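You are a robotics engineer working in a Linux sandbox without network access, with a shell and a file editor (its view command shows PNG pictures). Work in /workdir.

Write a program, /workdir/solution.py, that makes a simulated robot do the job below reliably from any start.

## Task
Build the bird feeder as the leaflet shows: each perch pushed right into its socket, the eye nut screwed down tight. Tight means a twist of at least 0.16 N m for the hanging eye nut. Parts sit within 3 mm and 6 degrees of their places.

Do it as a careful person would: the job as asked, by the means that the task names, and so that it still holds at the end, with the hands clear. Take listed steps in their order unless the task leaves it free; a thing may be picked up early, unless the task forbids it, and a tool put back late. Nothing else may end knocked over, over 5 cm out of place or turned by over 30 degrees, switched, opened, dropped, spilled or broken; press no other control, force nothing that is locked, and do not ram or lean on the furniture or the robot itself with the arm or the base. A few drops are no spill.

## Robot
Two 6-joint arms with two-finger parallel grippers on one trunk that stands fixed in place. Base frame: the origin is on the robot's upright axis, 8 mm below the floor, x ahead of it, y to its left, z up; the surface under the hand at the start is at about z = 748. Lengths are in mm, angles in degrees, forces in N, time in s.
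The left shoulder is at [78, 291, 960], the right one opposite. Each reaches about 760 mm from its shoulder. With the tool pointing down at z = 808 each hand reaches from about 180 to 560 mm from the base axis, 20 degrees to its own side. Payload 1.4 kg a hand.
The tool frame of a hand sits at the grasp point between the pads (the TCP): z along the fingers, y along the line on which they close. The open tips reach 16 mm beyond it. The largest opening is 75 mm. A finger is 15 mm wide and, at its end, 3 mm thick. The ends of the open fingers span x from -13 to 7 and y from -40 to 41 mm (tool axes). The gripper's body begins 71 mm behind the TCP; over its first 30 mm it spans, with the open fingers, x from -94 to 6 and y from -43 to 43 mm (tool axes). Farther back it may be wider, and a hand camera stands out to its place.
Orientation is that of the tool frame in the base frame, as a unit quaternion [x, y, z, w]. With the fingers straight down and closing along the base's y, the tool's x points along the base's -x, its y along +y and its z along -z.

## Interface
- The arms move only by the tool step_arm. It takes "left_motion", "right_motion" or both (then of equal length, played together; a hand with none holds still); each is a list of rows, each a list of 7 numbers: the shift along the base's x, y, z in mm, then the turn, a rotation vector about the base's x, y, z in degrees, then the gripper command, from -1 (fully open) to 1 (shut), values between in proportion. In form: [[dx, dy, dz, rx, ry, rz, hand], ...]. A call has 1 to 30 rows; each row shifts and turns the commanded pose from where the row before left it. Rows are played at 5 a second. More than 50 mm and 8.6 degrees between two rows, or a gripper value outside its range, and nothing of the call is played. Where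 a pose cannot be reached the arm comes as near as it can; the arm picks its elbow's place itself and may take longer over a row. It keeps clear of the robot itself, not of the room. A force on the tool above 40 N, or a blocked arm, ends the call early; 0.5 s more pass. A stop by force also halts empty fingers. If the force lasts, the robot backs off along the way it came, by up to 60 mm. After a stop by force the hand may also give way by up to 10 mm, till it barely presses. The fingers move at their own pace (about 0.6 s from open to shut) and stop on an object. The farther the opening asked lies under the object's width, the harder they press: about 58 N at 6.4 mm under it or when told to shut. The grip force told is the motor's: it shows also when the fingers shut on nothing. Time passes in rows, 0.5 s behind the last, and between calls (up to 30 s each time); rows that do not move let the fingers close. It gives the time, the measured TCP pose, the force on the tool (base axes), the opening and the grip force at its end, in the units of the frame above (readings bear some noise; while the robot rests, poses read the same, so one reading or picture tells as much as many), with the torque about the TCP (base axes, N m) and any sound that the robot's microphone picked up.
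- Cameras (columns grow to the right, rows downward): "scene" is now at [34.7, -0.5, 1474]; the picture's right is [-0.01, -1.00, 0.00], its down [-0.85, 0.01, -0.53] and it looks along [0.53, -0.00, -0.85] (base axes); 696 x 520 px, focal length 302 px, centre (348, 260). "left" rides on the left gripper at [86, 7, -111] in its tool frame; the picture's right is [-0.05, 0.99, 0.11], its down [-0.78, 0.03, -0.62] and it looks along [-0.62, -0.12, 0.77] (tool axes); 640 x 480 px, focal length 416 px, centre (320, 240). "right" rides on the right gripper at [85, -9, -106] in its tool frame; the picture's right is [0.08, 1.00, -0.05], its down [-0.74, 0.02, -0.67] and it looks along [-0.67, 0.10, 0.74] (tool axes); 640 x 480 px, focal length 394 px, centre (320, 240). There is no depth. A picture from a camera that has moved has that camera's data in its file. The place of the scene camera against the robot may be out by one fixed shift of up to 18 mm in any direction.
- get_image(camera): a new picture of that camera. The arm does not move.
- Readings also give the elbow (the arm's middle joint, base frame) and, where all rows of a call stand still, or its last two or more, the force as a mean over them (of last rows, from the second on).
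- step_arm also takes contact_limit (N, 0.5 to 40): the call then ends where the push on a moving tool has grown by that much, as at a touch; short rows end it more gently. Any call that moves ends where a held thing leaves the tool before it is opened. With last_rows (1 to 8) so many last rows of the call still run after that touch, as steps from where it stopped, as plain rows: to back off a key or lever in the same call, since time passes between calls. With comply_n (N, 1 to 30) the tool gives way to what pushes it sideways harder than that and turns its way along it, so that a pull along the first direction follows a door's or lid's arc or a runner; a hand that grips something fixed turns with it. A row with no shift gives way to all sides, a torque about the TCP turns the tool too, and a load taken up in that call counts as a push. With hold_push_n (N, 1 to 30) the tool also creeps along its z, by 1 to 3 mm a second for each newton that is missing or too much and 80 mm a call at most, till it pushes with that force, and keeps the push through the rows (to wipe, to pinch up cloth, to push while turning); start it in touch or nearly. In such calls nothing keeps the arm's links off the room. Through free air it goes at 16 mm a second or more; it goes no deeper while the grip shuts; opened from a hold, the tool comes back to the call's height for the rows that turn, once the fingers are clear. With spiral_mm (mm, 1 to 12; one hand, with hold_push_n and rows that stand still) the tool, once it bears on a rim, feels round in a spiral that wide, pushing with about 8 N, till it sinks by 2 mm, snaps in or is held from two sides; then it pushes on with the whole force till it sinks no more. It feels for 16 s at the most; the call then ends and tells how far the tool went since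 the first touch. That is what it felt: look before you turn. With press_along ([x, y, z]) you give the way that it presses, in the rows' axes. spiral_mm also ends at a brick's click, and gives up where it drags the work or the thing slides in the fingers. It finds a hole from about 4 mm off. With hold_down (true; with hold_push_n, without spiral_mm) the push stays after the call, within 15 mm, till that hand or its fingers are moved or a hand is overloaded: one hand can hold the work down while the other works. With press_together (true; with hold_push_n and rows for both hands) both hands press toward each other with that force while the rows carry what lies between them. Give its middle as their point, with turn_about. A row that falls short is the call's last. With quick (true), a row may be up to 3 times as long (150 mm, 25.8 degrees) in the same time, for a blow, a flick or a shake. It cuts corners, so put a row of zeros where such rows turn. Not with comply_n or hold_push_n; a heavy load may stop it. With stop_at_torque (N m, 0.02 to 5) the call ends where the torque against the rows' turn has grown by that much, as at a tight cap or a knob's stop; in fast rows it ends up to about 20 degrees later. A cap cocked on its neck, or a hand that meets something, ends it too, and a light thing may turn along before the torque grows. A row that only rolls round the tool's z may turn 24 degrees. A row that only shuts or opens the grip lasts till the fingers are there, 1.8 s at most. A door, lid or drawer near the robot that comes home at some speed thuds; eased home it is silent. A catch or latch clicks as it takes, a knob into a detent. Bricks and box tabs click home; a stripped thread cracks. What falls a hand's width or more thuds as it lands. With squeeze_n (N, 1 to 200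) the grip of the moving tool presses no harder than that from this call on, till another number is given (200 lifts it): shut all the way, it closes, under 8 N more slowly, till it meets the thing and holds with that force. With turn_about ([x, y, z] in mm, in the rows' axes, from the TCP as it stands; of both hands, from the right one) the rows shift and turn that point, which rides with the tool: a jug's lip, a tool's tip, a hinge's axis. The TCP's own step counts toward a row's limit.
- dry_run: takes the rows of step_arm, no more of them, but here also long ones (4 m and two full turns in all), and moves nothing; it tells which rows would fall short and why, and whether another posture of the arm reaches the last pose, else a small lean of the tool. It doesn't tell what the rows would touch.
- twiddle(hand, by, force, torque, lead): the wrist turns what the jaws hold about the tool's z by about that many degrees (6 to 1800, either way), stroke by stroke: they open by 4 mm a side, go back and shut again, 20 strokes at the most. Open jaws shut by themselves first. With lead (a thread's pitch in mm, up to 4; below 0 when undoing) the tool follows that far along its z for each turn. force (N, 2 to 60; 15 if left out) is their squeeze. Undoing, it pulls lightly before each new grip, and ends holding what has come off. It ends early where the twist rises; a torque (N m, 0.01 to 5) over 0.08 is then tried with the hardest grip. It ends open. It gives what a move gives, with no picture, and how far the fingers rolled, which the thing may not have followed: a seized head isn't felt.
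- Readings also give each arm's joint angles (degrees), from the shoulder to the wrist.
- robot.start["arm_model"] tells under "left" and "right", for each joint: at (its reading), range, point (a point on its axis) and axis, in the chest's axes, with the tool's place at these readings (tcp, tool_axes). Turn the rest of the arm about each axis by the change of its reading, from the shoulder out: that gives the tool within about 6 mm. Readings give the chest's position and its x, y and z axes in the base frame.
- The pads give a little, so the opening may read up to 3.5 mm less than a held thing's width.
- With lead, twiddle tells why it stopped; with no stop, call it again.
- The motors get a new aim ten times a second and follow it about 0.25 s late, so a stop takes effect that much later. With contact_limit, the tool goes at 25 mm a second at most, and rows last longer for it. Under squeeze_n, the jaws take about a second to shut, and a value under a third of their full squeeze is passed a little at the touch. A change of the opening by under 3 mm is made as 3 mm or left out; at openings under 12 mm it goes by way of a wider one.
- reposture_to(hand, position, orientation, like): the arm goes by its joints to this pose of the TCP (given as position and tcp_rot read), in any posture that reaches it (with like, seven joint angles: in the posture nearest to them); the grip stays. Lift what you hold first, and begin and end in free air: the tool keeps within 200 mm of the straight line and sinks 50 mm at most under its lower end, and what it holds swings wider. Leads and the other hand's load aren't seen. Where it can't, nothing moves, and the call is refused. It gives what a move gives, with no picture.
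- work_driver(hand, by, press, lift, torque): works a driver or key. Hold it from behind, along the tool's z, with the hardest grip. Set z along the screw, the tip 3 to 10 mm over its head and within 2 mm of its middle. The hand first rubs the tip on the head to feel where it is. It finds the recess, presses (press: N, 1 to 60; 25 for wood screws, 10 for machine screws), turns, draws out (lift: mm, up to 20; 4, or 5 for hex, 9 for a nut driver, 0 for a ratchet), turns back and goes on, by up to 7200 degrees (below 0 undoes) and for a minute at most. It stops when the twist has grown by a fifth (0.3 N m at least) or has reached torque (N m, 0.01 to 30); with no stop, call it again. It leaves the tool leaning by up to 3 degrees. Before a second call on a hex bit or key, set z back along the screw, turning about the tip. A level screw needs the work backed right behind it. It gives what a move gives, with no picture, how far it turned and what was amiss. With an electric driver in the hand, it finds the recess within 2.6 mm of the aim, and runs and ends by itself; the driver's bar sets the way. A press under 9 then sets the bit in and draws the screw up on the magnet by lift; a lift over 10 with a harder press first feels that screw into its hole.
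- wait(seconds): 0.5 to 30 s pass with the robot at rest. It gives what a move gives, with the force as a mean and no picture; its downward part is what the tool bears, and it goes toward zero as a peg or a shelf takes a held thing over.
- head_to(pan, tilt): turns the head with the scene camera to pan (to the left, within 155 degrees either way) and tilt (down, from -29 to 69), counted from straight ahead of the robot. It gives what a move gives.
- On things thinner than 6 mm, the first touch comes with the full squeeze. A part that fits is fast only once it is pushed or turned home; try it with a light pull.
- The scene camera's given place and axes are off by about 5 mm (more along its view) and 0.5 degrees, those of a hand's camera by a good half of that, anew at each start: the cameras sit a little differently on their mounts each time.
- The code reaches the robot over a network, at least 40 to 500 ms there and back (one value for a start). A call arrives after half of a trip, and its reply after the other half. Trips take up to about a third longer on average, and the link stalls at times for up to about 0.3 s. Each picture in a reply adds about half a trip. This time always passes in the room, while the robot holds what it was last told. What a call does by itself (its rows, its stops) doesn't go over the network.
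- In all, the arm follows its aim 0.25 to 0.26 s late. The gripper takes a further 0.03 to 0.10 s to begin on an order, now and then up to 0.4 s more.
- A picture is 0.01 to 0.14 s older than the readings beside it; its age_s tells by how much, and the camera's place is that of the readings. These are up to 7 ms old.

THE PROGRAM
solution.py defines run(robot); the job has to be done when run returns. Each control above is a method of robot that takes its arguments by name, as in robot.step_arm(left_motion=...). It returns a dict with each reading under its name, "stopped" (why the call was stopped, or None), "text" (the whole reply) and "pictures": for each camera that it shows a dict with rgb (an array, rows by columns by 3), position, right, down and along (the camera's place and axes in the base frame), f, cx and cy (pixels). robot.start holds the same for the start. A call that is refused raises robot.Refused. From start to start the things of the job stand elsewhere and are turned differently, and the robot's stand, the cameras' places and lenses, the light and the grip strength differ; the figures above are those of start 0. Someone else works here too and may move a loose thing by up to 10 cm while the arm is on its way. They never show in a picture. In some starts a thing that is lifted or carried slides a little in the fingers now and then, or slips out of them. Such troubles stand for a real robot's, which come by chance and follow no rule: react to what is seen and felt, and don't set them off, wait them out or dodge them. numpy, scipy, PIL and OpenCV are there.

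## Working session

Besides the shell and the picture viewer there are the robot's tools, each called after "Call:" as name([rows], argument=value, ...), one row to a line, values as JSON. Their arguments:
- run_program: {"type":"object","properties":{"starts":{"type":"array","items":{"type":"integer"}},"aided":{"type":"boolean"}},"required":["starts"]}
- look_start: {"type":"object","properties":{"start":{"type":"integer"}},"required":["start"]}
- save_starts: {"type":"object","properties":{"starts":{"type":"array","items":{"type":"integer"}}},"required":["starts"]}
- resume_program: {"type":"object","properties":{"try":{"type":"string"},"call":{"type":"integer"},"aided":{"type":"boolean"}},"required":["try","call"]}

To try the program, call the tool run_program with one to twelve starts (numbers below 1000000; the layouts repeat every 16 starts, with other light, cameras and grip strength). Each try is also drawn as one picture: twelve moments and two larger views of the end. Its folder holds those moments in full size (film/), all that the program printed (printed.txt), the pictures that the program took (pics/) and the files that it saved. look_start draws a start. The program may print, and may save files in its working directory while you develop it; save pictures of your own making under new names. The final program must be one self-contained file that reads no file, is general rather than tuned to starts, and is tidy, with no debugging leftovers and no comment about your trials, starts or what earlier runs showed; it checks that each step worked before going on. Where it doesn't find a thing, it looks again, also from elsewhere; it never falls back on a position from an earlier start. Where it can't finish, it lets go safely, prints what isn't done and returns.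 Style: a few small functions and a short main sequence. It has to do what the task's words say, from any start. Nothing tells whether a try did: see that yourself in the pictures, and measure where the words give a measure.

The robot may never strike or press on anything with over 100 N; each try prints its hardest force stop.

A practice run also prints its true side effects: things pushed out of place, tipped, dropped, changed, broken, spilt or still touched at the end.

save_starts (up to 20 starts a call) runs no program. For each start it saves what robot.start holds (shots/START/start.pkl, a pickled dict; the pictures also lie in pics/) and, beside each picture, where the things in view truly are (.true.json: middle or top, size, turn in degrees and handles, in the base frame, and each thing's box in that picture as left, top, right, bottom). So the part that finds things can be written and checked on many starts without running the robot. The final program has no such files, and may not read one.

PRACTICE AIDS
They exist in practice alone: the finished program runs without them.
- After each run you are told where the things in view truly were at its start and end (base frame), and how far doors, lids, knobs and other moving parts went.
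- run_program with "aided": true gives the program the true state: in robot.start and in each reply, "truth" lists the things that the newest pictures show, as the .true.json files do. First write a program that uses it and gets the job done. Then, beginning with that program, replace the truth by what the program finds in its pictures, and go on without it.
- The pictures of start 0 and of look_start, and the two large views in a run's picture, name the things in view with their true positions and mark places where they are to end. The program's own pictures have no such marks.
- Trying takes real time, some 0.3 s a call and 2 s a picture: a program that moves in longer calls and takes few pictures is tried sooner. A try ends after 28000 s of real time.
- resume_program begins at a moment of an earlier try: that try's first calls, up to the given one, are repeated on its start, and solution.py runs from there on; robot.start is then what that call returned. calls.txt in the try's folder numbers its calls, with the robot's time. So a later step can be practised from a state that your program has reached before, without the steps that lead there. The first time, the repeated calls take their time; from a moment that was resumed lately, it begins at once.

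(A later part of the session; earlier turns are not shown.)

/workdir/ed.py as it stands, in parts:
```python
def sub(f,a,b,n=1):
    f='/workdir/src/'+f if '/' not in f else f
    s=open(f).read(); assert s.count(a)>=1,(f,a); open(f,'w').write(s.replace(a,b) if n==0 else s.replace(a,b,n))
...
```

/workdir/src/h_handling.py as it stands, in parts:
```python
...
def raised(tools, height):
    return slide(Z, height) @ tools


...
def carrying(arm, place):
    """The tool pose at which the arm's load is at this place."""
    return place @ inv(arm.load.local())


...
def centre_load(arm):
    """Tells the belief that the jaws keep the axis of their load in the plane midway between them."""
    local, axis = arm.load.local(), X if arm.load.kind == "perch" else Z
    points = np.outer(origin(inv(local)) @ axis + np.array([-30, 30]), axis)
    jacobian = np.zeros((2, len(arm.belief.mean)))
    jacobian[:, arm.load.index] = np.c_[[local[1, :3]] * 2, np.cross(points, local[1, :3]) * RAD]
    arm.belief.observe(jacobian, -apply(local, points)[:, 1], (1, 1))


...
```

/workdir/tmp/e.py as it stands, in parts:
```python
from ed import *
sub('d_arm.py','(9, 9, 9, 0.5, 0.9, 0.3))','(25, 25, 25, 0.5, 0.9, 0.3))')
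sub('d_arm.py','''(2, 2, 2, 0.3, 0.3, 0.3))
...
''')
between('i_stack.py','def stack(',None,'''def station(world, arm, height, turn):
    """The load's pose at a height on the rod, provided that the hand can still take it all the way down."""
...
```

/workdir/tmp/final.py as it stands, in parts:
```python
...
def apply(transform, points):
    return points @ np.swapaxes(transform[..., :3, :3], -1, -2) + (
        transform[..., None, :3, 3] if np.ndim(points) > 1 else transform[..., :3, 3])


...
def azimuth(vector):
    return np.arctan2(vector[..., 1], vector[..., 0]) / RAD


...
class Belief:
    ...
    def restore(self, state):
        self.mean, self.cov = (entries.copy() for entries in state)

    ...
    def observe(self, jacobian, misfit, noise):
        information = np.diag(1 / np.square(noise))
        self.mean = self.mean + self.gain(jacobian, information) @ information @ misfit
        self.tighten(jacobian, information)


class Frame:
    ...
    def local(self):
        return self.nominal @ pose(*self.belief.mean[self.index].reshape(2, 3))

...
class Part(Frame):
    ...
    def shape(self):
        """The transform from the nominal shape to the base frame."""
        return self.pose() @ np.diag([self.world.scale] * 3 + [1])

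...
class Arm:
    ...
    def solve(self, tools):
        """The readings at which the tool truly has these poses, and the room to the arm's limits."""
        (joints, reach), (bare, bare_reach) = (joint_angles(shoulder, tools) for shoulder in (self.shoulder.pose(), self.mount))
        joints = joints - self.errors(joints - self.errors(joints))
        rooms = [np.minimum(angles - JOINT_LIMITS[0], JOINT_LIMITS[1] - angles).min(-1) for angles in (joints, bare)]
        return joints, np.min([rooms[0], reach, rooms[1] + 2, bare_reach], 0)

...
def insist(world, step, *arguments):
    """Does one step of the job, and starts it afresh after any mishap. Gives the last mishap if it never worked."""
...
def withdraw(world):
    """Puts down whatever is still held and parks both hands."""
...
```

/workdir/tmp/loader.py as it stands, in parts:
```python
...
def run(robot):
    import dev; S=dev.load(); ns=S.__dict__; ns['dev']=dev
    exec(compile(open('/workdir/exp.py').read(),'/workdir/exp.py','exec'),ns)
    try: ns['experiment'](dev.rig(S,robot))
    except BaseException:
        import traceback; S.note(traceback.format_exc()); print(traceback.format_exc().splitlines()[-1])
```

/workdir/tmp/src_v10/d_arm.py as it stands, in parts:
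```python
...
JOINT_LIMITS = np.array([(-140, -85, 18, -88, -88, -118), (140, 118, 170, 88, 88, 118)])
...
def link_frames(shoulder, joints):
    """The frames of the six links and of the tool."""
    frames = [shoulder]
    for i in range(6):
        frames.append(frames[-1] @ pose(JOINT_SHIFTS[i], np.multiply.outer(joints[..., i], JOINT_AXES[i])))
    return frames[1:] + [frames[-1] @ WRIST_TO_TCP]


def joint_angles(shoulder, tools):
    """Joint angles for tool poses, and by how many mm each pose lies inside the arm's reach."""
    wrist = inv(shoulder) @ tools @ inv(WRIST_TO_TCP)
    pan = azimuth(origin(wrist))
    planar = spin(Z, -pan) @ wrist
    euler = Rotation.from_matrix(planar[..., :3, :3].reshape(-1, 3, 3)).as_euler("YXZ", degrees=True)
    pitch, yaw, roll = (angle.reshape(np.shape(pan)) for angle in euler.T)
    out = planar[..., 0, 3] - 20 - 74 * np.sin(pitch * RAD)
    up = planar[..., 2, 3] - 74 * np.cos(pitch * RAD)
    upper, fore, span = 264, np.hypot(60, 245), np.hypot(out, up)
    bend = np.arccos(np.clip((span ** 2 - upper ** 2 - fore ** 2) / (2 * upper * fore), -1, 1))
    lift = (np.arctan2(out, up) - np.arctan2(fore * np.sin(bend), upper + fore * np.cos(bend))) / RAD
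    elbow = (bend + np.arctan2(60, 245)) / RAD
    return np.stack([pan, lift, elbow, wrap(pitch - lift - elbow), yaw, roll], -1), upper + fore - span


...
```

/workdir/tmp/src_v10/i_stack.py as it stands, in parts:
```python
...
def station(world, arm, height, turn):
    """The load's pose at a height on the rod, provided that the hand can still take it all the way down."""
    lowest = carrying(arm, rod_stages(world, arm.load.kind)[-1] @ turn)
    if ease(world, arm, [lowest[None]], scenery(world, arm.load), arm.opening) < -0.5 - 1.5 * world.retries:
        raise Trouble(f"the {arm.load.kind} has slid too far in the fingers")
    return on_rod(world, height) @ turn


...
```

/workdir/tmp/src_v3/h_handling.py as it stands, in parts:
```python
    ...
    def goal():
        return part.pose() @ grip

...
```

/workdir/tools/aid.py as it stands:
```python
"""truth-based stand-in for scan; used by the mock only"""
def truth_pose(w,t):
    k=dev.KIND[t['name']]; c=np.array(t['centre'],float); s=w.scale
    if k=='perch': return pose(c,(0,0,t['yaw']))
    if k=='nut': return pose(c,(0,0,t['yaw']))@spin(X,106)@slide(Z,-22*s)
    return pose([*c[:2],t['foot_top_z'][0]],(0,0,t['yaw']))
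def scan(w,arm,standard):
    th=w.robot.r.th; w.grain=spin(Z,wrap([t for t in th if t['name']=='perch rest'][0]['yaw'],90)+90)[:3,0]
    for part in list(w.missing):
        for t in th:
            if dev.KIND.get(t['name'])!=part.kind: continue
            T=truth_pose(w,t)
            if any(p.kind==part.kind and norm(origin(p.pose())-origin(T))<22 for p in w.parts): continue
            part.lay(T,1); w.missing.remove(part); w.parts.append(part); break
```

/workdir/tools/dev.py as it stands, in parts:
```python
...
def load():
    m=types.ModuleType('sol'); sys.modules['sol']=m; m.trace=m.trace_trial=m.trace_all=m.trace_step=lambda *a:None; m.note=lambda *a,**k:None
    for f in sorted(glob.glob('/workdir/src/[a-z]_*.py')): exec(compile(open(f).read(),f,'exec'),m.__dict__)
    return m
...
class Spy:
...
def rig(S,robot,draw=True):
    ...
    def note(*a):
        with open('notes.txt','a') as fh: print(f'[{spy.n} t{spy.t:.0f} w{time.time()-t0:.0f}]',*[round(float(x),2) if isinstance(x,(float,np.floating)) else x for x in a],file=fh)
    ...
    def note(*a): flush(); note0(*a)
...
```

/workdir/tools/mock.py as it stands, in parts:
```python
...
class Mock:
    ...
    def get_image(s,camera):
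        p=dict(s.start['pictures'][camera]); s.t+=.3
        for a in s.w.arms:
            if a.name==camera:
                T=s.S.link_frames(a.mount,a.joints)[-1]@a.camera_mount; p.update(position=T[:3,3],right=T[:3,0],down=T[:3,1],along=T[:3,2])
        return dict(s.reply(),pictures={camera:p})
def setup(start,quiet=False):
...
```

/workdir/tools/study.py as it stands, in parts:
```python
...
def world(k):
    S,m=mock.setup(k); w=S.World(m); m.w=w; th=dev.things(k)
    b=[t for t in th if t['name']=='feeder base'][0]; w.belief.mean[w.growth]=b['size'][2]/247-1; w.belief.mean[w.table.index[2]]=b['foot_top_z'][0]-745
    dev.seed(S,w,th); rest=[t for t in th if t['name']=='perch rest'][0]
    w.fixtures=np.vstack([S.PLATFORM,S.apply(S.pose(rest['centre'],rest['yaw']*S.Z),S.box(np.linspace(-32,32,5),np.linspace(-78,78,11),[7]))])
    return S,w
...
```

```bash
cd /workdir && cat src/g_motion.py; cat exp.py; cat solution.py
```

```text
# ---------------------------------------------------------------- moving

def obstacles(world, arm, ignore=()):
    """Points on everything that an arm has to keep clear of."""
    other = world.other(arm)
    clouds = [part.cloud() for part in world.parts if part is not arm.load and part not in ignore]
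    if other not in ignore:
        clouds += [apply(frame, hull.cloud) for hull, frame in other.pieces(other.joints, other.opening)]
    return np.vstack(clouds + [world.fixtures])


def clearance(world, arm, joints, points, opening=None, gripping=False):
    """The least distance of an arm from the points and the table, for each row of joint angles.

    For a grip the load is left out, and the fingertips need hardly any room over the table."""
    pieces = arm.pieces(joints, arm.opening if opening is None else opening)
    if arm.load and not gripping:
        pieces.append((LOADS[arm.load.kind], pieces[4][1] @ arm.load.local()))
    heights = np.array([apply(frames, hull.corners)[..., 2].min(1) - world.level for hull, frames in pieces])
    heights[:2] *= 20 if gripping else 1
    outward = (spin(Z, -joints[:, 0]) @ link_frames(np.eye(4), joints)[4])[:, 0, 3]
    return np.min([*(hull.distance(frames, points) for hull, frames in pieces), *heights, outward - 70], 0)


def joint_line(start, goal, step=2.5):
    return np.linspace(start, goal, int(abs((goal - start) * (1, 1, 1, 0.6, 0.5, 0.4)).max() / step) + 2)


def find_path(world, arm, goal, margin=25):
    """Joint waypoints to the goal that keep a margin, as far as both ends allow it."""
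    points, ends = obstacles(world, arm), np.array([arm.joints, goal])
    tight = np.minimum(clearance(world, arm, ends, points) - 3, margin)

    def free(start, end):
        line = joint_line(start, end)
        needed = np.minimum((tight + 0.8 * abs(line[:, None] - ends).max(2)).min(1), margin)
        return (clearance(world, arm, line, points) >= needed).all()

    if free(*ends):
        return [arm.joints, goal]
    trees = [[[end]] for end in ends]
    for attempt in range(400):
        near, far = trees[attempt % 2], trees[1 - attempt % 2]
        route = near[world.rng.integers(len(near))] if attempt > 20 else near[0]
        lean = np.array([0, -12, 0, 0, 0, 0]) + world.rng.uniform(-0.05, 0.25, (8, 1)) * (far[0][0] - route[-1])
        steps = world.rng.uniform(0.3, 1.2) * (lean + world.rng.normal(size=(8, 6)) * (10, 12, 15, 15, 12, 12))
        vias = np.clip(route[-1] + steps, *JOINT_LIMITS)
        via = vias[clearance(world, arm, vias, points).argmax()]
        if free(route[-1], via):
            near.append(route + [via])
            for rest in sorted(far, key=lambda rest: norm(rest[-1] - via))[:2]:
                if free(via, rest[-1]):
                    path = near[-1] + rest[::-1]
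                    for i in range(len(path) - 2, 0, -1):
                        if free(path[i - 1], path[i + 1]):
                            del path[i]
                    return path[::-1] if attempt % 2 else path
    return None


def rows_to(arm, commands):
    """step_arm rows through joint commands, and the aim they end at. They are rounded as the robot rounds them."""
    rows, aim = [], arm.aim
    for goal in link_frames(arm.mount, commands)[-1]:
        step = difference(goal, aim)
        rows.append(np.r_[step[:3].round(1), step[3:].round(2), 1 - 2 * arm.grip / WIDE_OPEN].tolist())
        aim = nudged(aim, np.array(rows[-1][:6]))
    return rows, aim


def compose(commands, forces):
    """Rows and final aim for each arm that goes through joint commands while its force goes over to a given one."""
    lines, counts = {}, 1
    for arm, joints in commands.items():
        joints = np.vstack([arm.command, joints])
        pushes = np.linspace(arm.force, forces.get(arm, arm.force), len(joints))
        lines[arm] = np.clip(joints + yielding(joints, pushes), *JOINT_LIMITS)
        aims = link_frames(arm.mount, lines[arm])[-1]
        lengths = norm(difference(aims[1:], aims[:-1]).reshape(-1, 2, 3), axis=2)
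        counts = np.maximum(counts, (lengths / (46, 8.1)).max(1).astype(int) + 1)
    return {arm: rows_to(arm, subdivided(line, counts)) for arm, line in lines.items()}


def play(world, commands, forces={}, **options):
    """Plays rows of joint commands, for one arm or for both."""
    motions = {}
    for arm, (rows, aim) in compose(commands, forces).items():
        motions[arm.name + "_motion"] = rows
        arm.aim, arm.command, arm.force = aim, commands[arm][-1], forces.get(arm, arm.force) * np.ones(3)
    for first in range(0, len(rows), 30):
        reply = world.call("step_arm", **{key: rows[first:first + 30] for key, rows in motions.items()}, **options)
        if reply["stopped"] or "out of reach" in reply["text"]:
            note("STOPPED", reply["stopped"], [line for line in reply["text"].splitlines() if "out of reach" in line])
            for arm in world.arms:
                take_aim(world, arm, reply["stopped"])
            reason = reply["stopped"] or "out of reach"
            kind = Slip if "left the tool" in reason else Crowded if "other arm" in reason else Trouble
            raise kind(f"a move ended early ({reason})")
    return reply


def take_aim(world, arm, stopped=False):
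    """Makes the arm's aim known again by setting it to where the arm is, as a stop does roughly by itself."""
    joints, here = arm.joints, link_frames(arm.mount, arm.joints)[-1]
    position, turn = origin(here).round(1), Rotation.from_matrix(here[:3, :3]).as_quat().round(3)
    try:
        world.call("reposture_to", hand=arm.name, position=position.tolist(), orientation=turn.tolist(), like=arm.posture)
    except world.robot.Refused:
        note("REFUSED")
        if not stopped:
            return
    arm.aim, arm.command, arm.force = quaternion_pose(position, turn), joints, np.zeros(3)


def bear(world, forces, rows=5, shaken=None):
    """Lets arms push, from where they are, with these forces, or with as much of them as the robot allows."""
    while True:
        commands = {arm: np.linspace(arm.command, arm.joints + arm.lag.predict(arm.joints, 0), rows + 1)[1:] for arm in forces}
        if shaken:
            commands[shaken] += tremor(rows)
        if max(norm(force) for force in forces.values()) < 2.5:
            return play(world, commands, forces)
        trial = world.robot.dry_run(**{arm.name + "_motion": plan[0] for arm, plan in compose(commands, forces).items()})
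        if "short by" not in trial["text"]:
            with suppress(Crowded):
                return play(world, commands, forces)
        note("DRY", trial["text"][:60])
        forces = {arm: 0.8 * force for arm, force in forces.items()}


def set_jaws(world, arm, opening, **options):
    arm.grip = opening
    play(world, {arm: np.tile(arm.command, (2, 1))}, **options)


def paced(arm, line, pace, turn):
    """Thins a dense line of joint angles out to rows of at most that shift and turn, which start and end gently."""
    tools = link_frames(arm.mount, line)[-1]
    steps = difference(tools[1:], tools[:-1])
    progress = np.r_[0, np.cumsum(np.maximum(norm(steps[:, :3], axis=1) / pace, norm(steps[:, 3:], axis=1) / turn))]
    count = int(progress[-1] + 2)
    speeds = np.minimum(np.minimum(np.arange(count), np.arange(count)[::-1]) + 1, 2)
    where = np.cumsum(speeds) / speeds.sum() * progress[-1]
    return np.transpose([np.interp(where, progress, angles) for angles in line.T])


def led(arm, legs):
    """Commands that lead the joints along legs of rows, ahead of them by their lag, and the last leg's sides."""
    starts = [arm.joints] + [leg[-1] for leg in legs]
    sides = [np.clip((leg[-1] - start) / 0.15, -1, 1) for leg, start in zip(legs, starts)]
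    return np.vstack([leg + arm.lag.predict(leg, side) for leg, side in zip(legs, sides)]), sides[-1]


def move_freely(world, arm, commands, sides, noise):
    """Plays commands that should touch nothing, and learns from where the joints come to rest."""
    play(world, {arm: commands})
    miss = difference(*link_frames(arm.mount, np.array([arm.command - arm.lag.predict(arm.joints, sides), arm.joints]))[-1])
    if norm(miss[:3]) > 18 or norm(miss[3:]) > 4:
        note("LAG", miss)
        take_aim(world, arm)
        raise Trouble(f"the {arm.name} arm is held back")
    arm.lag.learn(arm.joints, sides, arm.command - arm.joints, noise)


def travel(world, arm, goal, polite=True):
    """Goes through free air to these joint angles. If polite, an idle arm that is in the way is parked first."""
    if abs(goal - goal.clip(*JOINT_LIMITS)).max() > 2:
        raise Trouble(f"a place is out of the {arm.name} arm's reach")
    path = find_path(world, arm, goal)
    if not path and polite and world.other(arm).grip:
        hover(world, world.other(arm), polite=False)
        path = find_path(world, arm, goal)
    path = path or find_path(world, arm, goal, 12)
    if not path:
        raise Trouble(f"there is no free way for the {arm.name} arm")
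    move_freely(world, arm, *led(arm, [paced(arm, joint_line(*leg), 40, 7.5) for leg in zip(path, path[1:])]), 1)


def straight(arm, tool, pace):
    """Legs of rows that take the tool straight to a true pose, at a pace in mm a row."""
    way = difference(tool, arm.pose())
    shares = np.linspace(0, 1, int(norm(way * (1, 1, 1, 3, 3, 3)) / 30) + 2)[1:, None]
    line = arm.solve(nudged(np.array([arm.pose()] * len(shares)), shares * way))[0]
    rows = paced(arm, np.vstack([arm.joints, line]), pace, 6)
    return np.array_split(rows, min(len(shares), len(rows)))


def glide(world, arm, tool, pace=12):
    """Goes straight to a tool pose, to within a few millimetres."""
    return play(world, {arm: led(arm, straight(arm, tool, pace))[0]})


def tremor(count):
    """Offsets for so many rows that shake the joints loose from their friction, fading toward the end."""
    sizes = np.minimum(1.05 + 0.16 * np.arange(count), 2.5) * (-1) ** np.arange(count)
    return np.outer(np.r_[0, sizes[1:]][::-1], (0.25, 0.6, -0.45, 0.4, 0.4, 0.3))


def settle(world, arm, tool, tolerance=2, tries=5):
    """Goes straight and exactly to a tool pose, and tells by how much it is still off."""
    if arm.solve(tool)[1] < -2:
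        raise Trouble(f"a place is out of the {arm.name} arm's reach")
    for attempt in range(tries):
        line = straight(arm, tool, 8)
        goal = line[-1][-1]
        if norm(origin(tool) - origin(arm.pose())) > 10:
            approach, rest = led(arm, line)[0], np.tile(goal, (11, 1))
        else:
            approach, rest = np.zeros((0, 6)), np.vstack([np.linspace(arm.joints, goal, 5)] + [goal] * 9)
        move_freely(world, arm, np.vstack([approach, rest + arm.lag.predict(goal, 0) + tremor(len(rest))]), 0, 0.28)
        error = norm(origin(tool) - origin(arm.pose()))
        note("settle", difference(tool, arm.pose()))
        if error < tolerance * (1 + attempt / 3):
            break
    return error


def stir(world, arm, way, radius):
    """Shakes the tool round in a spiral across the way that it presses, so that its load finds a hole."""
    phase = np.linspace(0, 1, 30)
    offsets = spin(way, 900 * phase)[:, :3, :3] @ unit(np.cross(way, X + Z)) * radius * np.sin(np.pi * phase)[:, None]
    play(world, {arm: arm.command + arm.solve(pose(offsets) @ arm.pose())[0] - arm.joints + tremor(30)})


def hover(world, arm, outward=95, radius=220, polite=True):
    """Takes a hand above everything on the table; by default off to its side, where it hides nothing."""
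    heading = outward if arm.name == "left" else -outward
    tool = arm.mount @ spin(Z, heading) @ pose((radius, 0, 105)) @ aimed(0, 20)
    travel(world, arm, joint_angles(arm.mount, tool)[0], polite)


SIGHT = 24


def viewpoints(world, arm, target, points):
    """Free joint angles from which the hand's camera sees the target, with their distances and elevations."""
    heading, distance, elevation = grid(np.arange(-130, 131, 10), (190, 240, 300, 390), (5, 20, 35, 55))
    sight = spin(Y, -SIGHT)[:3, 2]
    tools = pose(target) @ aimed(heading, 90 - SIGHT - elevation) @ slide(sight, -distance) @ pose(-origin(arm.camera_mount))
    joints, room = arm.solve(tools)
    keep = room > 9
    if keep.any():
        keep[keep] = clearance(world, arm, joints[keep], points, WIDE_OPEN) > 25
    return joints[keep], distance[keep], elevation[keep]


def body_cloud(arm, tools):
    """Points on the arm for each of the tool poses."""
    pieces = arm.pieces(arm.solve(np.array(tools))[0], WIDE_OPEN)
    return thinned(np.vstack([apply(frames, hull.cloud).reshape(-1, 3) for hull, frames in pieces]), 20)


def ease(world, arm, stages, points, opening):
    """How roomy each candidate is through all its stages (tool poses): above zero it can be done."""
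    joints, room = zip(*(arm.solve(tools) for tools in stages))
    score = np.minimum(np.min(room, 0) - 3 + 0.4 * world.retries, 12)
    for stage in joints:
        good = score > 0
        if good.any():
            score[good] = np.minimum(score[good], clearance(world, arm, stage[good], points, opening, gripping=True))
    return score + 0.02 * np.minimum(np.min(room, 0), 40) * (score > 0)


def in_sight(eyes, target, points):
    """Which of the eyes see the target past all the points."""
    ranges = np.arange(45, 185, 5)
    gaps = cKDTree(points).query(target + unit(eyes - target)[:, None] * ranges[:, None], distance_upper_bound=20)[0]
    return (gaps > 3 + 0.08 * ranges).all(1)


def stand_by(world, arm, target, bearing, keep_out=np.zeros((0, 3))):
    """Takes an arm to where its camera sees the target across the bearing, and clear of the keep_out points."""
    points = np.vstack([obstacles(world, arm), keep_out])
    joints, distance, elevation = viewpoints(world, arm, target, points)
    if len(joints):
        eyes = origin(arm.links(joints)[-1] @ arm.camera_mount)
        across = norm(np.cross(unit(eyes - target), spin(Z, bearing)[:3, 0]), axis=1)
        clear = in_sight(eyes, target, np.vstack([obstacles(world, arm, [world.other(arm)]), keep_out]))
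        scores = across ** 2 / distance * (1 - abs(elevation - 15) / 80) * (0.1 + clear) * world.whims(len(eyes))
        for i in np.argsort(-scores)[:3]:
            if find_path(world, arm, joints[i]):
                note("stand by", azimuth(target - eyes[i]), distance[i], elevation[i], scores[i] * 200)
                return travel(world, arm, joints[i])
    hover(world, arm)


def make_way(world, arm, keep_out):
    """Parks an arm if it is near the keep_out points."""
    if min(hull.distance(frames, keep_out) for hull, frames in arm.pieces(arm.joints[None], arm.opening)) < 40:
        hover(world, arm)


def experiment(robot):
    run(robot)
    for name in ('left','right','scene'): robot.get_image(camera=name)
    note('DONE')
import os; os.environ.setdefault("OMP_NUM_THREADS","1"); os.environ.setdefault("OPENBLAS_NUM_THREADS","1")
import sys; sys.dont_write_bytecode=True; sys.path.insert(0,'/workdir/tools')
def run(robot):
    import dev; S=dev.load(); ns=S.__dict__; ns['dev']=dev
    exec(compile(open('/workdir/exp.py').read(),'/workdir/exp.py','exec'),ns)
    try: ns['experiment'](dev.rig(S,robot))
    except BaseException:
        import traceback; S.note(traceback.format_exc()); print(traceback.format_exc().splitlines()[-1])
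```

```bash
cd /workdir && export OMP_NUM_THREADS=1 PYTHONPATH=$PYTHONPATH:/workdir && python - <<'E'
from ed import *
sub('d_arm.py','''    euler = Rotation.from_matrix(planar[..., :3, :3].reshape(-1, 3, 3)).as_euler("YXZ", degrees=True)
    pitch, yaw, roll = (angle.reshape(np.shape(pan)) for angle in euler.T)
''','''    pitch, roll = azimuth(planar[..., [2, 0], 2]), azimuth(planar[..., 1, [1, 0]])
    yaw = -np.arcsin(planar[..., 1, 2].clip(-1, 1)) / RAD
''')
sub('i_stack.py','< -0.5 - 1.5 * world.retries','< -2 - world.retries')
E
python - <<'E'
import sys; sys.path.insert(0,'/workdir/tools')
import dev, numpy as np
S=dev.load()
rng=np.random.default_rng(0)
j=rng.uniform(S.JOINT_LIMITS[0]*0.5,S.JOINT_LIMITS[1]*0.5,(1000,6)); j[:,1]=abs(j[:,1]); j[:,2]+=20
T=S.link_frames(np.eye(4),j)[-1]
k,_=S.joint_angles(np.eye(4),T)
print(np.median(abs(k-j).max(1)), (abs(k-j).max(1)<1e-6).mean())
print(S.joint_angles(np.eye(4),T[0]), j[0])
E
tools/mall.sh 0 1 2 3 4 5 6 7 2>&1 | tail -12; tools/mall.sh 8 9 10 11 12 13 14 15 2>&1 | tail -12; grep -H TROUBLE tmp/mock/*/notes.txt | head -20; grep CHECKPOINT runs/041_start75/notes.txt runs/041_start73/notes.txt | grep -i "nut"
```

```text
3.197442310920451e-14 1.0
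(array([ 19.17463623,  15.11664855,  32.11398782, -42.54556807,
        27.56778105,  48.70515812]), np.float64(6.60365891713036)) [ 19.17463623  15.11664855  32.11398782 -42.54556807  27.56778105
  48.70515812]
0: 80 [0 0 0 0 0 0 1 0 5 3 4 0 0 0 0 0 0 0] R:nut 0 [557 t1073 w16] DONE 
1: 100 [0 0 0 0 0 0 0 4 7 6 7 7 4 2 0 0 0 0] R:nut 0 [559 t1099 w19] DONE 
2: 80 [0 0 1 0 0 0 0 2 3 0 0 0 0 2 0 0 0 0] R:nut 0 [553 t1055 w15] DONE 
3: 100 [0 0 0 0 0 0 0 4 4 4 5 5 2 0 0 0 0 0] R:nut 0 [564 t1104 w16] DONE 
4: 140 [0 0 0 0 0 0 0 0 0 0 0 0 0 0 3 2 0 0] R:nut 0 [542 t1017 w15] DONE 
5: 100 [1 0 0 0 0 1 2 3 2 1 4 4 0 0 0 0 2 0] R:nut 0 [568 t1090 w18] DONE 
6: 100 [1 0 1 0 0 0 0 5 5 6 7 6 5 2 0 0 0 0] R:nut 0 [556 t1069 w19] DONE 
7: 70 [0 0 0 0 0 0 3 5 0 0 1 0 0 0 0 0 0 0] R:nut 0 [557 t1059 w14] DONE 
8: 80 [0 0 0 0 0 1 4 5 6 1 1 3 0 0 0 0 1 0] R:tube nut 0 [580 t1131 w16] DONE 
9: 90 [0 0 0 0 0 0 2 2 4 5 0 0 0 0 0 0 0 0] R:ring ring tube 0 [581 t1115 w18] DONE 
10: 80 [0 0 0 0 0 0 0 0 3 2 1 0 2 2 1 0 0 0] R:nut nut 0 [593 t1120 w24] DONE 
11: 110 [0 0 0 0 0 0 0 2 0 0 3 4 1 0 0 0 0 0] R:0 [537 t1013 w12] DONE 
12: 60 [1 0 0 0 0 2 3 2 1 0 1 0 0 0 0 0 0 1] R:0 [551 t1078 w14] DONE 
13: 100 [0 0 0 0 0 0 4 5 5 5 5 5 3 0 0 0 0 0] R:0 [530 t1008 w16] DONE 
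14: 110 [0 0 0 0 0 0 0 0 0 3 0 4 2 2 0 0 0 0] R:nut 0 [549 t1032 w14] DONE 
15: 120 [0 0 1 0 1 0 0 0 0 2 0 0 2 0 0 0 0 0] R:nut 1 [563 t1069 w16] DONE 
tmp/mock/10/notes.txt:[339 t659 w16] TROUBLE a place is out of the right arm's reach
tmp/mock/10/notes.txt:[348 t674 w16] TROUBLE a place is out of the right arm's reach
runs/041_start75/notes.txt:[592 t1272 w2171] CHECKPOINT eye_nut call 592
runs/041_start75/notes.txt:[812 t1700 w3195] CHECKPOINT tightening_the_nut call 812
runs/041_start73/notes.txt:[567 t1140 w1859] CHECKPOINT eye_nut call 567
runs/041_start73/notes.txt:[789 t1559 w2962] CHECKPOINT tightening_the_nut call 789
```

```bash
cd /workdir && grep -n -B22 -A12 "TROUBLE" tmp/mock/10/notes.txt | cut -c1-170 | head -80; cat tools/dev.py | head -120
```

```text
366-[321 t627 w11]   look321 left 
367-[321 t627 w11] seek base [1.] 
368-[321 t627 w11]   look320 right 
369-[321 t627 w11]   look321 left 
370-[321 t627 w11] seek roof [1.] 
371-[321 t627 w11] watch [ 0.04 -0.01  0.    0.    0.01  0.  ]
372-[322 t631 w11] settle [ 0.01  0.02  0.04  0.    0.   -0.  ]
373-[325 t635 w11] seat [ 0.03  0.01 -1.94 -0.01  0.    0.  ]
374-[330 t641 w11]   look329 left 
375-[330 t641 w11]   look330 right 
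376-[330 t641 w11] seek base [1.] 
377-[330 t641 w11]   look329 left 
378-[330 t641 w11]   look330 right 
379-[330 t641 w11] seek roof [1.] 
380-[330 t641 w11] PLACED roof [-0.  0.  0.] 0.0 -110.0
381-[330 t641 w11] STEP eye nut
382-[330 t641 w15] RELAY nut 14.48 right [ 500.   -270.    762.28] -151.9 119
383-[333 t650 w15]   look332 right 
384-[333 t650 w15] settle [ 0.15  2.22 -0.07 -0.06  0.02  0.13]
385-[335 t654 w15]   look334 right 
386-[335 t654 w15] settle [ 0.    0.04  0.01  0.    0.   -0.  ]
387-[338 t657 w16] grip nut 18.15 [ 0.    0.04  0.01  0.    0.   -0.  ]
388:[339 t659 w16] TROUBLE a place is out of the right arm's reach
389:[348 t674 w16] TROUBLE a place is out of the right arm's reach
390-[364 t696 w21]   look359 right 
391-[364 t696 w21]   look364 right 
392-[364 t696 w21] RELAY nut 12.84 right [ 430.   -150.    762.28] 33.09 81
393-[367 t704 w21]   look366 right 
394-[367 t704 w21] settle [-0.05  0.01 -0.03 -0.    0.   -0.  ]
395-[369 t708 w21]   look368 right 
396-[369 t708 w21] settle [-0.02 -0.02 -0.04 -0.    0.    0.  ]
397-[372 t711 w21] grip nut 18.15 [-0.02 -0.02 -0.04 -0.    0.    0.  ]
398-[380 t725 w21]   look375 right 
399-[380 t725 w21]   look380 right 
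400-[380 t725 w21] FETCH nut 13.27 right 123.09 76.0
401-[383 t734 w21]   look382 right 
"""development loader: executes src/*.py into one module 'sol' (picklable)"""
import sys,glob,types,pickle,os
def source(upto='z'):
    return ''.join(open(f).read() for f in sorted(glob.glob('/workdir/src/[a-z]_*.py')) if os.path.basename(f)[0]<=upto)
def load():
    m=types.ModuleType('sol'); sys.modules['sol']=m; m.trace=m.trace_trial=m.trace_all=m.trace_step=lambda *a:None; m.note=lambda *a,**k:None
    for f in sorted(glob.glob('/workdir/src/[a-z]_*.py')): exec(compile(open(f).read(),f,'exec'),m.__dict__)
    return m
KIND={'feeder base':'base','seed cone':'cone','port ring':'ring','seed tube':'tube','tube lid':'lid','rain roof':'roof','wooden perch':'perch','hanging eye nut':'nut'}
ORDER=['base','roof','ring','lid','cone','tube','nut','perch']
def things(start):
    import json; seen={}
    for c in('scene','left','right'):
        for t in json.load(open(f'/workdir/shots/{start}/pics/000_{c}.true.json'))['things']: seen[t['name'],tuple(t['centre'])]=t
    return list(seen.values())
def seed(S,w,th,noise=0,sig=3):
    import numpy as np
    base=[t for t in th if t['name']=='feeder base'][0]; s=base['size'][2]/247; z0=base['foot_top_z'][0]; dz=w.level-z0
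    for k in ORDER:
        for t in th:
            if KIND.get(t['name'])!=k: continue
            c=np.array(t['centre'],float)+[*w.rng.normal(size=2)*noise,dz]; sp=[sig,sig,.05,.02,.02,0]
            T=S.pose([*c[:2],w.level],(0,0,t['yaw']))
            if k=='ring': sp[5]=5
            if k=='perch': T=S.pose(c,(0,0,t['yaw'])); sp=[sig,sig,1.5,0,.5,4]
            if k=='nut': T=S.pose(c,(0,0,t['yaw']))@S.spin(S.X,106)@S.slide(S.Z,-22*s); sp=[sig,1,sig,3,6,3]
            w.parts.append(S.Part(w,k,T,sp))
def overlay(S,view,part,rows,im=None,k=2):
    import cv2,numpy as np
    if im is None:
        im=view.rgb.copy(); e=cv2.morphologyEx(np.isfinite(view.robot_depth).astype(np.uint8),cv2.MORPH_GRADIENT,np.ones((2,2),np.uint8)); im[e>0]=(255,128,0)
        im=cv2.resize(im,None,fx=k,fy=k,interpolation=cv2.INTER_CUBIC)
    if part is not None and len(rows):
        px,n,_=view.outline(part,rows); d,_,t=view.match(part,rows,2)
        for u,a,b in zip(px,d,t): cv2.circle(im,tuple(np.rint((u+.5)*k-.5).astype(int)),1,(0,255,255) if abs(a)<1 and b>.3 else (255,0,255),-1)
    return im
def dots(view,px,ok,im=None,k=2):
    import cv2,numpy as np
    if im is None: im=overlay(None,view,None,[])
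    for u,a in zip(px,ok): cv2.circle(im,tuple(np.rint((u+.5)*k-.5).astype(int)),1,(0,255,255) if a else (255,0,255),-1)
    return im
class Spy:
    """wraps the robot: numbers calls, logs replies"""
    def __init__(s,robot,n0=0): s.r=robot; s.start=robot.start; s.Refused=robot.Refused; s.n=n0; s.last=robot.start; s.t=0; s.truth={}; s.w0=__import__("time").time(); s.cap=6000
    def __getattr__(s,name):
        def f(**k):
            import time
            if time.time()-s.w0>s.cap: raise KeyboardInterrupt('dev cap')
            r=getattr(s.r,name)(**k); s.n+=1
            if 'left_position' in r: s.last=r; s.t=r.get('t',0)
            s.any=r
            with open('log.pkl','ab') as fh: pickle.dump((s.n,name,k,{a:(b if a!='pictures' else {c:{x:y for x,y in p.items() if x!='rgb'} for c,p in b.items()}) for a,b in r.items()}),fh)
            return r
        return f
def rig(S,robot,draw=True):
    import numpy as np,cv2,time
    np.set_printoptions(suppress=True,linewidth=200,precision=2)
    spy=Spy(robot); t0=time.time()
    def note(*a):
        with open('notes.txt','a') as fh: print(f'[{spy.n} t{spy.t:.0f} w{time.time()-t0:.0f}]',*[round(float(x),2) if isinstance(x,(float,np.floating)) else x for x in a],file=fh)
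    cur={}; note0=note
    def flush():
        for v,c in list(cur.items()):
            del cur[v]; note0(f'  look{v.n}',v.name,' '.join(c['txt']))
            if draw:
                im=None
                for part,(px,ok) in c['rows'].items(): im=dots(v,px,ok,im)
                if im is not None: cv2.imwrite(f'o{v.n:04d}.jpg',im[...,::-1],[1,85])
    def note(*a): flush(); note0(*a)
    last={}
    def trace(view,part,rows,share,sur):
        if part.kind=='hand': return note0('HAND',share,sur,part.belief.mean[part.camera.index])
        px,n,_=view.outline(part,rows); d,_,t=view.match(part,rows,2); last.setdefault((view.n,part),[]).append((share,sur,px,(abs(d)<1)&(t>.3)))
    def trace_all(view,shares,count):
        c=cur.setdefault(view,dict(txt=[],rows={}))
        for part,s in shares.items():
            L=last.get((view.n,part))
            if s is None or not L: continue
            share,sur,px,ok=min(L,key=lambda e:abs(e[0]-s)) if s else max(L,key=lambda e:e[0])
            c['txt'].append(f'{part.kind}:{share:.2f}/{sur:.0f}'.replace(':0.',':.')+'!'*(not s)); c['rows'][part]=px,ok
        for k in [k for k in last if k[0]<view.n-3]: del last[k]
    S.trace_all=trace_all; S.trace_step=lambda w,name:checkpoint(w,name.replace(' ','_'))
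    view0=S.World.view
    def view(w,arm=None):
        v=view0(w,arm); v.n,v.name=spy.n,arm.name if arm else 'scene'
        if draw:
            import zlib; w.robot=None
            with open('views.pkl','ab') as fh: pickle.dump((v.n,v.name,zlib.compress(pickle.dumps(w),1)),fh)
            w.robot=spy
        return v
    S.note,S.trace,S.World.view=note,trace,view
    return spy
def checkpoint(w,name,**extra):
    spy=w.robot; w.robot=None
    with open(f'ck_{name}.pkl','wb') as fh: pickle.dump((w,spy.n,extra),fh)
    w.robot=spy; sys.modules['sol'].note('CHECKPOINT',name,'call',spy.n)
def restore(spy,path):
    w,n,extra=pickle.load(open(path,'rb')); w.robot=spy; spy.n=n
    for a in w.arms:
        if not hasattr(a,'lag'): a.lag=sys.modules['sol'].Lag()
    return w,extra
def topdown(S,w,ghost=(),k=.45):
    """top view: x up, y left"""
    import cv2,numpy as np
    im=np.full((int(950*k),int(1500*k),3),255,np.uint8); f=lambda p:np.c_[(750-p[:,1])*k,(950-p[:,0])*k].astype(np.int32)
    for q in f(w.fixtures): cv2.circle(im,tuple(q),1,(150,150,150),-1)
    col=dict(base=(0,100,0),roof=(0,170,0),ring=(0,60,0),lid=(0,0,220),cone=(0,200,220),tube=(220,180,120),nut=(0,120,200),perch=(40,70,140))
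    for p in w.parts: cv2.fillConvexPoly(im,cv2.convexHull(f(p.cloud())),col[p.kind])
    for a,q,c in [(a,a.joints,(0,0,0)) for a in w.arms]+[(a,q,(255,0,255)) for a,q in ghost]:
        for h,fr in a.pieces(q,a.opening): cv2.polylines(im,[cv2.convexHull(f(S.apply(fr,h.corners)))],True,c,1)
    return im
```

```bash
cd /workdir && cat tools/mall.sh; cat tools/mock.py | head -120
```

```text
#!/bin/bash
# runs the mock on the given starts and prints one line each
export OMP_NUM_THREADS=1 OPENBLAS_NUM_THREADS=1
cd /workdir; echo "$@" | tr ' ' '\n' | xargs -P2 -I{} sh -c 'python tools/mock.py {} > tmp/mock_{}.txt 2>&1'
for k in "$@"; do f=tmp/mock/$k/notes.txt
echo "$k: $(grep LINE $f | tail -1 | cut -d' ' -f5- | tr -s ' ') R:$(grep RELAY $f | cut -d' ' -f5 | tr '\n' ' ')$(grep -c DRAG $f) $(grep -E 'STEP|DONE' $f | tail -1) $(tail -1 tmp/mock_$k.txt | cut -c1-80)"; rm tmp/mock_$k.txt; done
"""kinematic stand-in for the robot; python tools/mock.py [start] runs exp.py against it"""
import sys,pickle,os,numpy as np; sys.path.insert(0,'/workdir/tools')
import dev
from scipy.spatial.transform import Rotation
class Mock:
    class Refused(Exception): pass
    def __init__(s,S,start): s.S=S; s.start=pickle.load(open(f'/workdir/shots/{start}/start.pkl','rb')); s.w=None; s.t=0; s.q={}; s.th=dev.things(start); s.tq=0
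    def reply(s):
        r=dict(s.start,t=s.t,stopped=None,text='t',pictures={},truth=s.th)
        for a in s.w.arms:
            T=s.S.link_frames(a.mount,s.q.get(a.name,a.joints))[-1]; r[a.name+'_position']=T[:3,3].tolist(); r[a.name+'_tcp_rot']=Rotation.from_matrix(T[:3,:3]).as_quat().tolist(); r[a.name+'_grip_width']=a.grip if a.grip>0 else s.width(a)
        if any(a.force[2]<-14 for a in s.w.arms): s.tq+=1
        r['left_torque']=r['right_torque']=[0,0,.1+.04*max(0,s.tq-30)]
        return r
    def width(s,a):
        p=a.load or getattr(a,'target',None)
        return dict(base=6,perch=7,nut=19,cone=14,ring=57,tube=57,lid=17,roof=22)[p.kind]*s.w.scale if len(s.w.stack)<9 else 6
    def step_arm(s,**k):
        S=s.S
        for a in s.w.arms:
            rows=k.get(a.name+'_motion')
            if not rows: continue
            rows=np.array(rows); assert len(rows)<=30 and np.linalg.norm(rows[:,:3],axis=1).max()<50 and np.linalg.norm(rows[:,3:6],axis=1).max()<8.6
            T=s.aims.setdefault(a.name,a.reading(s.start)); q=s.q.get(a.name,a.joints)
            for row in rows:
                T=S.nudged(T,row[:6]); c=S.joint_angles(a.mount,T)[0]
                q=np.clip(q,c-a.lag.predict(q,np.ones(6)),c-a.lag.predict(q,-np.ones(6)))
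            if len(rows)>3 and (rows[-2,:6]@rows[-1,:6]<0) and (rows[-2,:6]@rows[-3,:6]<0): q=c-a.lag.predict(q,0)
            s.aims[a.name]=T; s.q[a.name]=q
        s.t+=len(k.get('left_motion') or k['right_motion'])*.2+.7; return s.reply()
    aims=None
    def dry_run(s,**k): return dict(text="ok")
    def wait(s,**k): return s.reply()
    def head_to(s,**k): return s.reply()
    def get_image(s,camera):
        p=dict(s.start['pictures'][camera]); s.t+=.3
        for a in s.w.arms:
            if a.name==camera:
                T=s.S.link_frames(a.mount,a.joints)[-1]@a.camera_mount; p.update(position=T[:3,3],right=T[:3,0],down=T[:3,1],along=T[:3,2])
        return dict(s.reply(),pictures={camera:p})
def setup(start,quiet=False):
    S=dev.load(); m=Mock(S,start); m.aims={}; S.dev=dev
    call=S.World.call; view=S.World.view
    def c(w,*a,**k): m.w=w; return call(w,*a,**k)
    def v(w,*a,**k): m.w=w; return view(w,*a,**k)
    S.yielding=lambda q,f:0*q; S.enter=lambda w,a,place,lead,way,tol:S.settle(w,a,S.carrying(a,S.slide(way,5)@place()))
    clasp=S.clasp
    def cl(w,a,p,*x): a.target=p; return clasp(w,a,p,*x)
    S.clasp=cl
    init=S.World.__init__
    def i(w,r):
        init(w,r); b=[t for t in m.th if t['name']=='feeder base'][0]; w.belief.mean[w.growth]=b['size'][2]/247-1; w.belief.mean[w.table.index[2]]=b['foot_top_z'][0]-745
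    S.World.__init__=i; S.View.__init__=lambda v,w,p,c:setattr(v,'world',w)
    S.World.call,S.World.view=c,v; S.fit=S.agreement=lambda *a,**k:1.; S.View.edges=lambda *a:[]; exec(open('/workdir/tools/aid.py').read(),S.__dict__)
    os.makedirs(f'/workdir/tmp/mock/{start}',exist_ok=True); os.chdir(f'/workdir/tmp/mock/{start}')
    for f in ('notes.txt','log.pkl'):
        if os.path.exists(f): os.remove(f)
    return S,m
if __name__=='__main__':
    S,m=setup(int(sys.argv[1]) if len(sys.argv)>1 else 3)
    dev.checkpoint=lambda *a,**k:None
    exec(compile(open('/workdir/exp.py').read(),'/workdir/exp.py','exec'),S.__dict__)
    try: S.experiment(dev.rig(S,m,False))
    finally: print(''.join(l[:170].rstrip()+'\n' for l in open('notes.txt').readlines() if 'look' not in l)[-int(os.environ.get('N',1500)):])
```

```bash
cd /workdir && export OMP_NUM_THREADS=1 PYTHONPATH=$PYTHONPATH:/workdir && cat > tmp/d1.py <<'E'
import sys; sys.path.insert(0,'/workdir/tools')
import mock, dev, numpy as np
S,m=mock.setup(10); dev.checkpoint=lambda *a,**k:None
tr=S.travel
def travel(w,arm,goal,polite=True):
    if abs(goal-goal.clip(*S.JOINT_LIMITS)).max()>2:
        print('goal',goal,arm.joints, arm.load and arm.load.local().round(2)); import traceback; traceback.print_stack(limit=4); raise KeyboardInterrupt
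    return tr(w,arm,goal,polite)
S.travel=travel
sd=S.set_down
def set_down(w,arm,place):
    print('place',place.round(2), arm.solve(S.carrying(arm,S.raised(place,45)))); return sd(w,arm,place)
S.set_down=set_down
g=S.grasp
def grasp(w,arm,part,grip):
    if part.kind=='nut': print('grip',np.linalg.inv(grip).round(2))
    return g(w,arm,part,grip)
S.grasp=grasp
try: S.run(dev.rig(S,m,False))
except KeyboardInterrupt: pass
E
python tmp/d1.py
```

```text
grip [[  0.68  -0.73   0.02   1.28]
 [  0.26   0.27   0.93 -16.96]
 [ -0.68  -0.63   0.37   2.85]
 [  0.     0.     0.     1.  ]]
place [[  -0.88   -0.13   -0.45  500.  ]
 [  -0.47    0.24    0.85 -270.  ]
 [   0.      0.96   -0.28  762.28]
 [   0.      0.      0.      1.  ]] (array([-10.99,  70.88,  43.79,  93.28, -55.99, -86.42]), np.float64(-5.278444405537627))
goal [-10.99  70.88  43.79  93.28 -55.99 -86.42] [ -7.17  60.32  59.64  17.09 -18.26 -19.24] [[  0.7   -0.71   0.05   1.26]
 [  0.64   0.66   0.4  -11.09]
 [ -0.32  -0.25   0.92   2.85]
 [  0.     0.     0.     1.  ]]  File "/workdir/src/h_handling.py", line 263, in relay
    set_down(world, arm, place)
  File "/workdir/tmp/d1.py", line 12, in set_down
    print('place',place.round(2), arm.solve(S.carrying(arm,S.raised(place,45)))); return sd(w,arm,place)
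  File "/workdir/src/h_handling.py", line 234, in set_down
    travel(world, arm, arm.solve(carrying(arm, raised(place, 45)))[0])
  File "/workdir/tmp/d1.py", line 7, in travel
    print('goal',goal,arm.joints, arm.load and arm.load.local().round(2)); import traceback; traceback.print_stack(limit=4); raise KeyboardInterrupt
```

```bash
cd /workdir && export OMP_NUM_THREADS=1 PYTHONPATH=$PYTHONPATH:/workdir && grep -h -E "grip nut" runs/0{3,4}*/notes.txt | awk '$6>30' | head; grep -l -E "grip nut (3|4|5)" runs/*/notes.txt; python - <<'E'
from ed import *
sub('h_handling.py','''    """Tells the belief that the jaws keep the axis of their load in the plane midway between them."""''','''    """Tells the belief that jaws which shut across their load keep its axis in the plane midway between them."""''')
sub('h_handling.py','''    arm.belief.observe(jacobian, -apply(local, points)[:, 1], (1, 1))
''','''    if abs(local[1, :3] @ axis) < 0.7:
        arm.belief.observe(jacobian, -apply(local, points)[:, 1], (1, 1))
''')
E
tools/mall.sh 10 8; grep TROUBLE tmp/mock/10/notes.txt; diff <(cat tmp/src_v10/h_handling.py) src/h_handling.py
```

```text
[491 t962 w1329] grip nut 31.3 [ 0.88  1.38  2.19  0.53 -0.8   0.07]
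[531 t1122 w1621] grip nut 31.5 [-1.27 -2.97  1.82 -1.04 -0.16  0.56]
[475 t1108 w1639] grip nut 41.2 [ 1.26  0.26  1.18 -0.02 -0.36 -0.08]
[588 t1288 w1767] grip nut 62.3 [-8.12 -3.4  -5.19 -0.55  2.07  0.02]
[610 t1337 w1819] grip nut 41.2 [ 0.55  0.71 -0.27  0.   -0.24  0.17]
[531 t1106 w1853] grip nut 42.6 [-0.8   1.83 -0.41  0.04  0.52  0.21]
[497 t1237 w2041] grip nut 41.9 [ 0.77  0.11  0.64  0.06 -0.12  0.07]
runs/034_start19/notes.txt
runs/034_start31/notes.txt
runs/036_start22/notes.txt
runs/039_start55/notes.txt
runs/041_start70/notes.txt
runs/041_start74/notes.txt
10: 80 [0 0 0 0 0 0 0 0 3 2 1 0 2 2 1 0 0 0] R:nut 0 [556 t1061 w17] DONE 
8: 80 [0 0 0 0 0 1 4 5 6 1 1 3 0 0 0 0 1 0] R:tube nut 0 [580 t1131 w16] DONE 
127c127
<             score *= world.rng.uniform(1 - 0.15 * world.retries, 1, len(score))
---
>             score *= world.whims(len(score))
213c213
<     """Tells the belief that the jaws keep the axis of their load in the plane midway between them."""
---
>     """Tells the belief that jaws which shut across their load keep its axis in the plane midway between them."""
218c218,219
<     arm.belief.observe(jacobian, -apply(local, points)[:, 1], (1, 1))
---
>     if abs(local[1, :3] @ axis) < 0.7:
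>         arm.belief.observe(jacobian, -apply(local, points)[:, 1], (1, 1))
```

```bash
cd /workdir && cp exp.py tmp/exp_full.py && cat > exp.py <<'E'
def experiment(robot):
    world,_=dev.restore(robot,'/workdir/runs/041_start75/ck_eye_nut.pkl')
    for name, step, *arguments in STEPS[16:]:
        note("STEP", name)
        mishap = insist(world, step, *arguments)
        if mishap: print('gave up',name,mishap); break
    withdraw(world)
    for name in ('left','right','scene'): robot.get_image(camera=name)
    note('DONE')
E
cp exp.py tmp/exp_nut.py
```

```text
(no output)
```

Call:
resume_program(try="041_start75", call=592, aided=true)

```text
start 75: the simulator could not run this start; take another
```

```bash
cd /workdir; ls runs | tail -5; ls -la runs/042* | head; df -h /workdir | tail -1; free -m; tail -5 runs/042*/notes.txt
```

```text
041_start76
041_start77
041_start78
041_start79
042_start75
total 16
drwxr-xr-x   3 agent agent 4096 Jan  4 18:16 .
drwxr-xr-x 113 agent agent 4096 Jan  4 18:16 ..
drwxr-xr-x   2 agent agent 4096 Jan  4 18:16 .link
-rw-r--r--   1 agent agent    0 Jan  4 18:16 printed.txt
-rw-r--r--   1 agent agent  513 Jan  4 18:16 solution.py
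/dev/vda        252G   11G   71G  13% /
               total        used        free      shared  buff/cache   available
Mem:            3984         394        3489          13         369        3590
Swap:              0           0           0tail: cannot open 'runs/042*/notes.txt' for reading: No such file or directory
```

```bash
cd /workdir && cp tmp/exp_full.py exp.py && rm -rf tmp/src_v11 && cp -r src tmp/src_v11 && python tools/build.py solution.py && wc solution.py && grep -nE "note\(|trace|open\(|__import__" solution.py; python -m pyflakes solution.py 2>&1 | head; cat tools/fin.py
```

```text
2231 lines; longest 138 ; over 120: 36
  2231  13330 108565 solution.py
python3.13: No module named pyflakes
"""fin.py run: final true state of each try (aided runs)"""
import sys,glob; sys.path.insert(0,'/workdir/tools'); from tr import *
for d in sorted(glob.glob(f'/workdir/runs/{sys.argv[1]}*')):
    L=log(d); T=[truth(r) for n,c,k,r in L if len(truth(r))>8]
    if not T: continue
    th=T[-1]; b=[t for t in th if t['name']=='feeder base']
    if not b: continue
    b=b[0]; s=b['size'][2]/247; z0=b['foot_top_z'][0]; out=[]
    for t in sorted(th,key=lambda t:t['centre'][2]):
        if t['name']=='wooden perch':
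            v=np.subtract(t['centre'],b['centre'])[:2]; r=np.hypot(*v)
            if r<90: out.append('short %.1f z %.1f dz %.0f yaw %.0f'%(r-63.2*s,(t['centre'][2]-z0)/s,np.diff(t['foot_top_z'])[0],t['yaw']))
    print(d[-12:],'s %.3f'%s,' | '.join(out))
```

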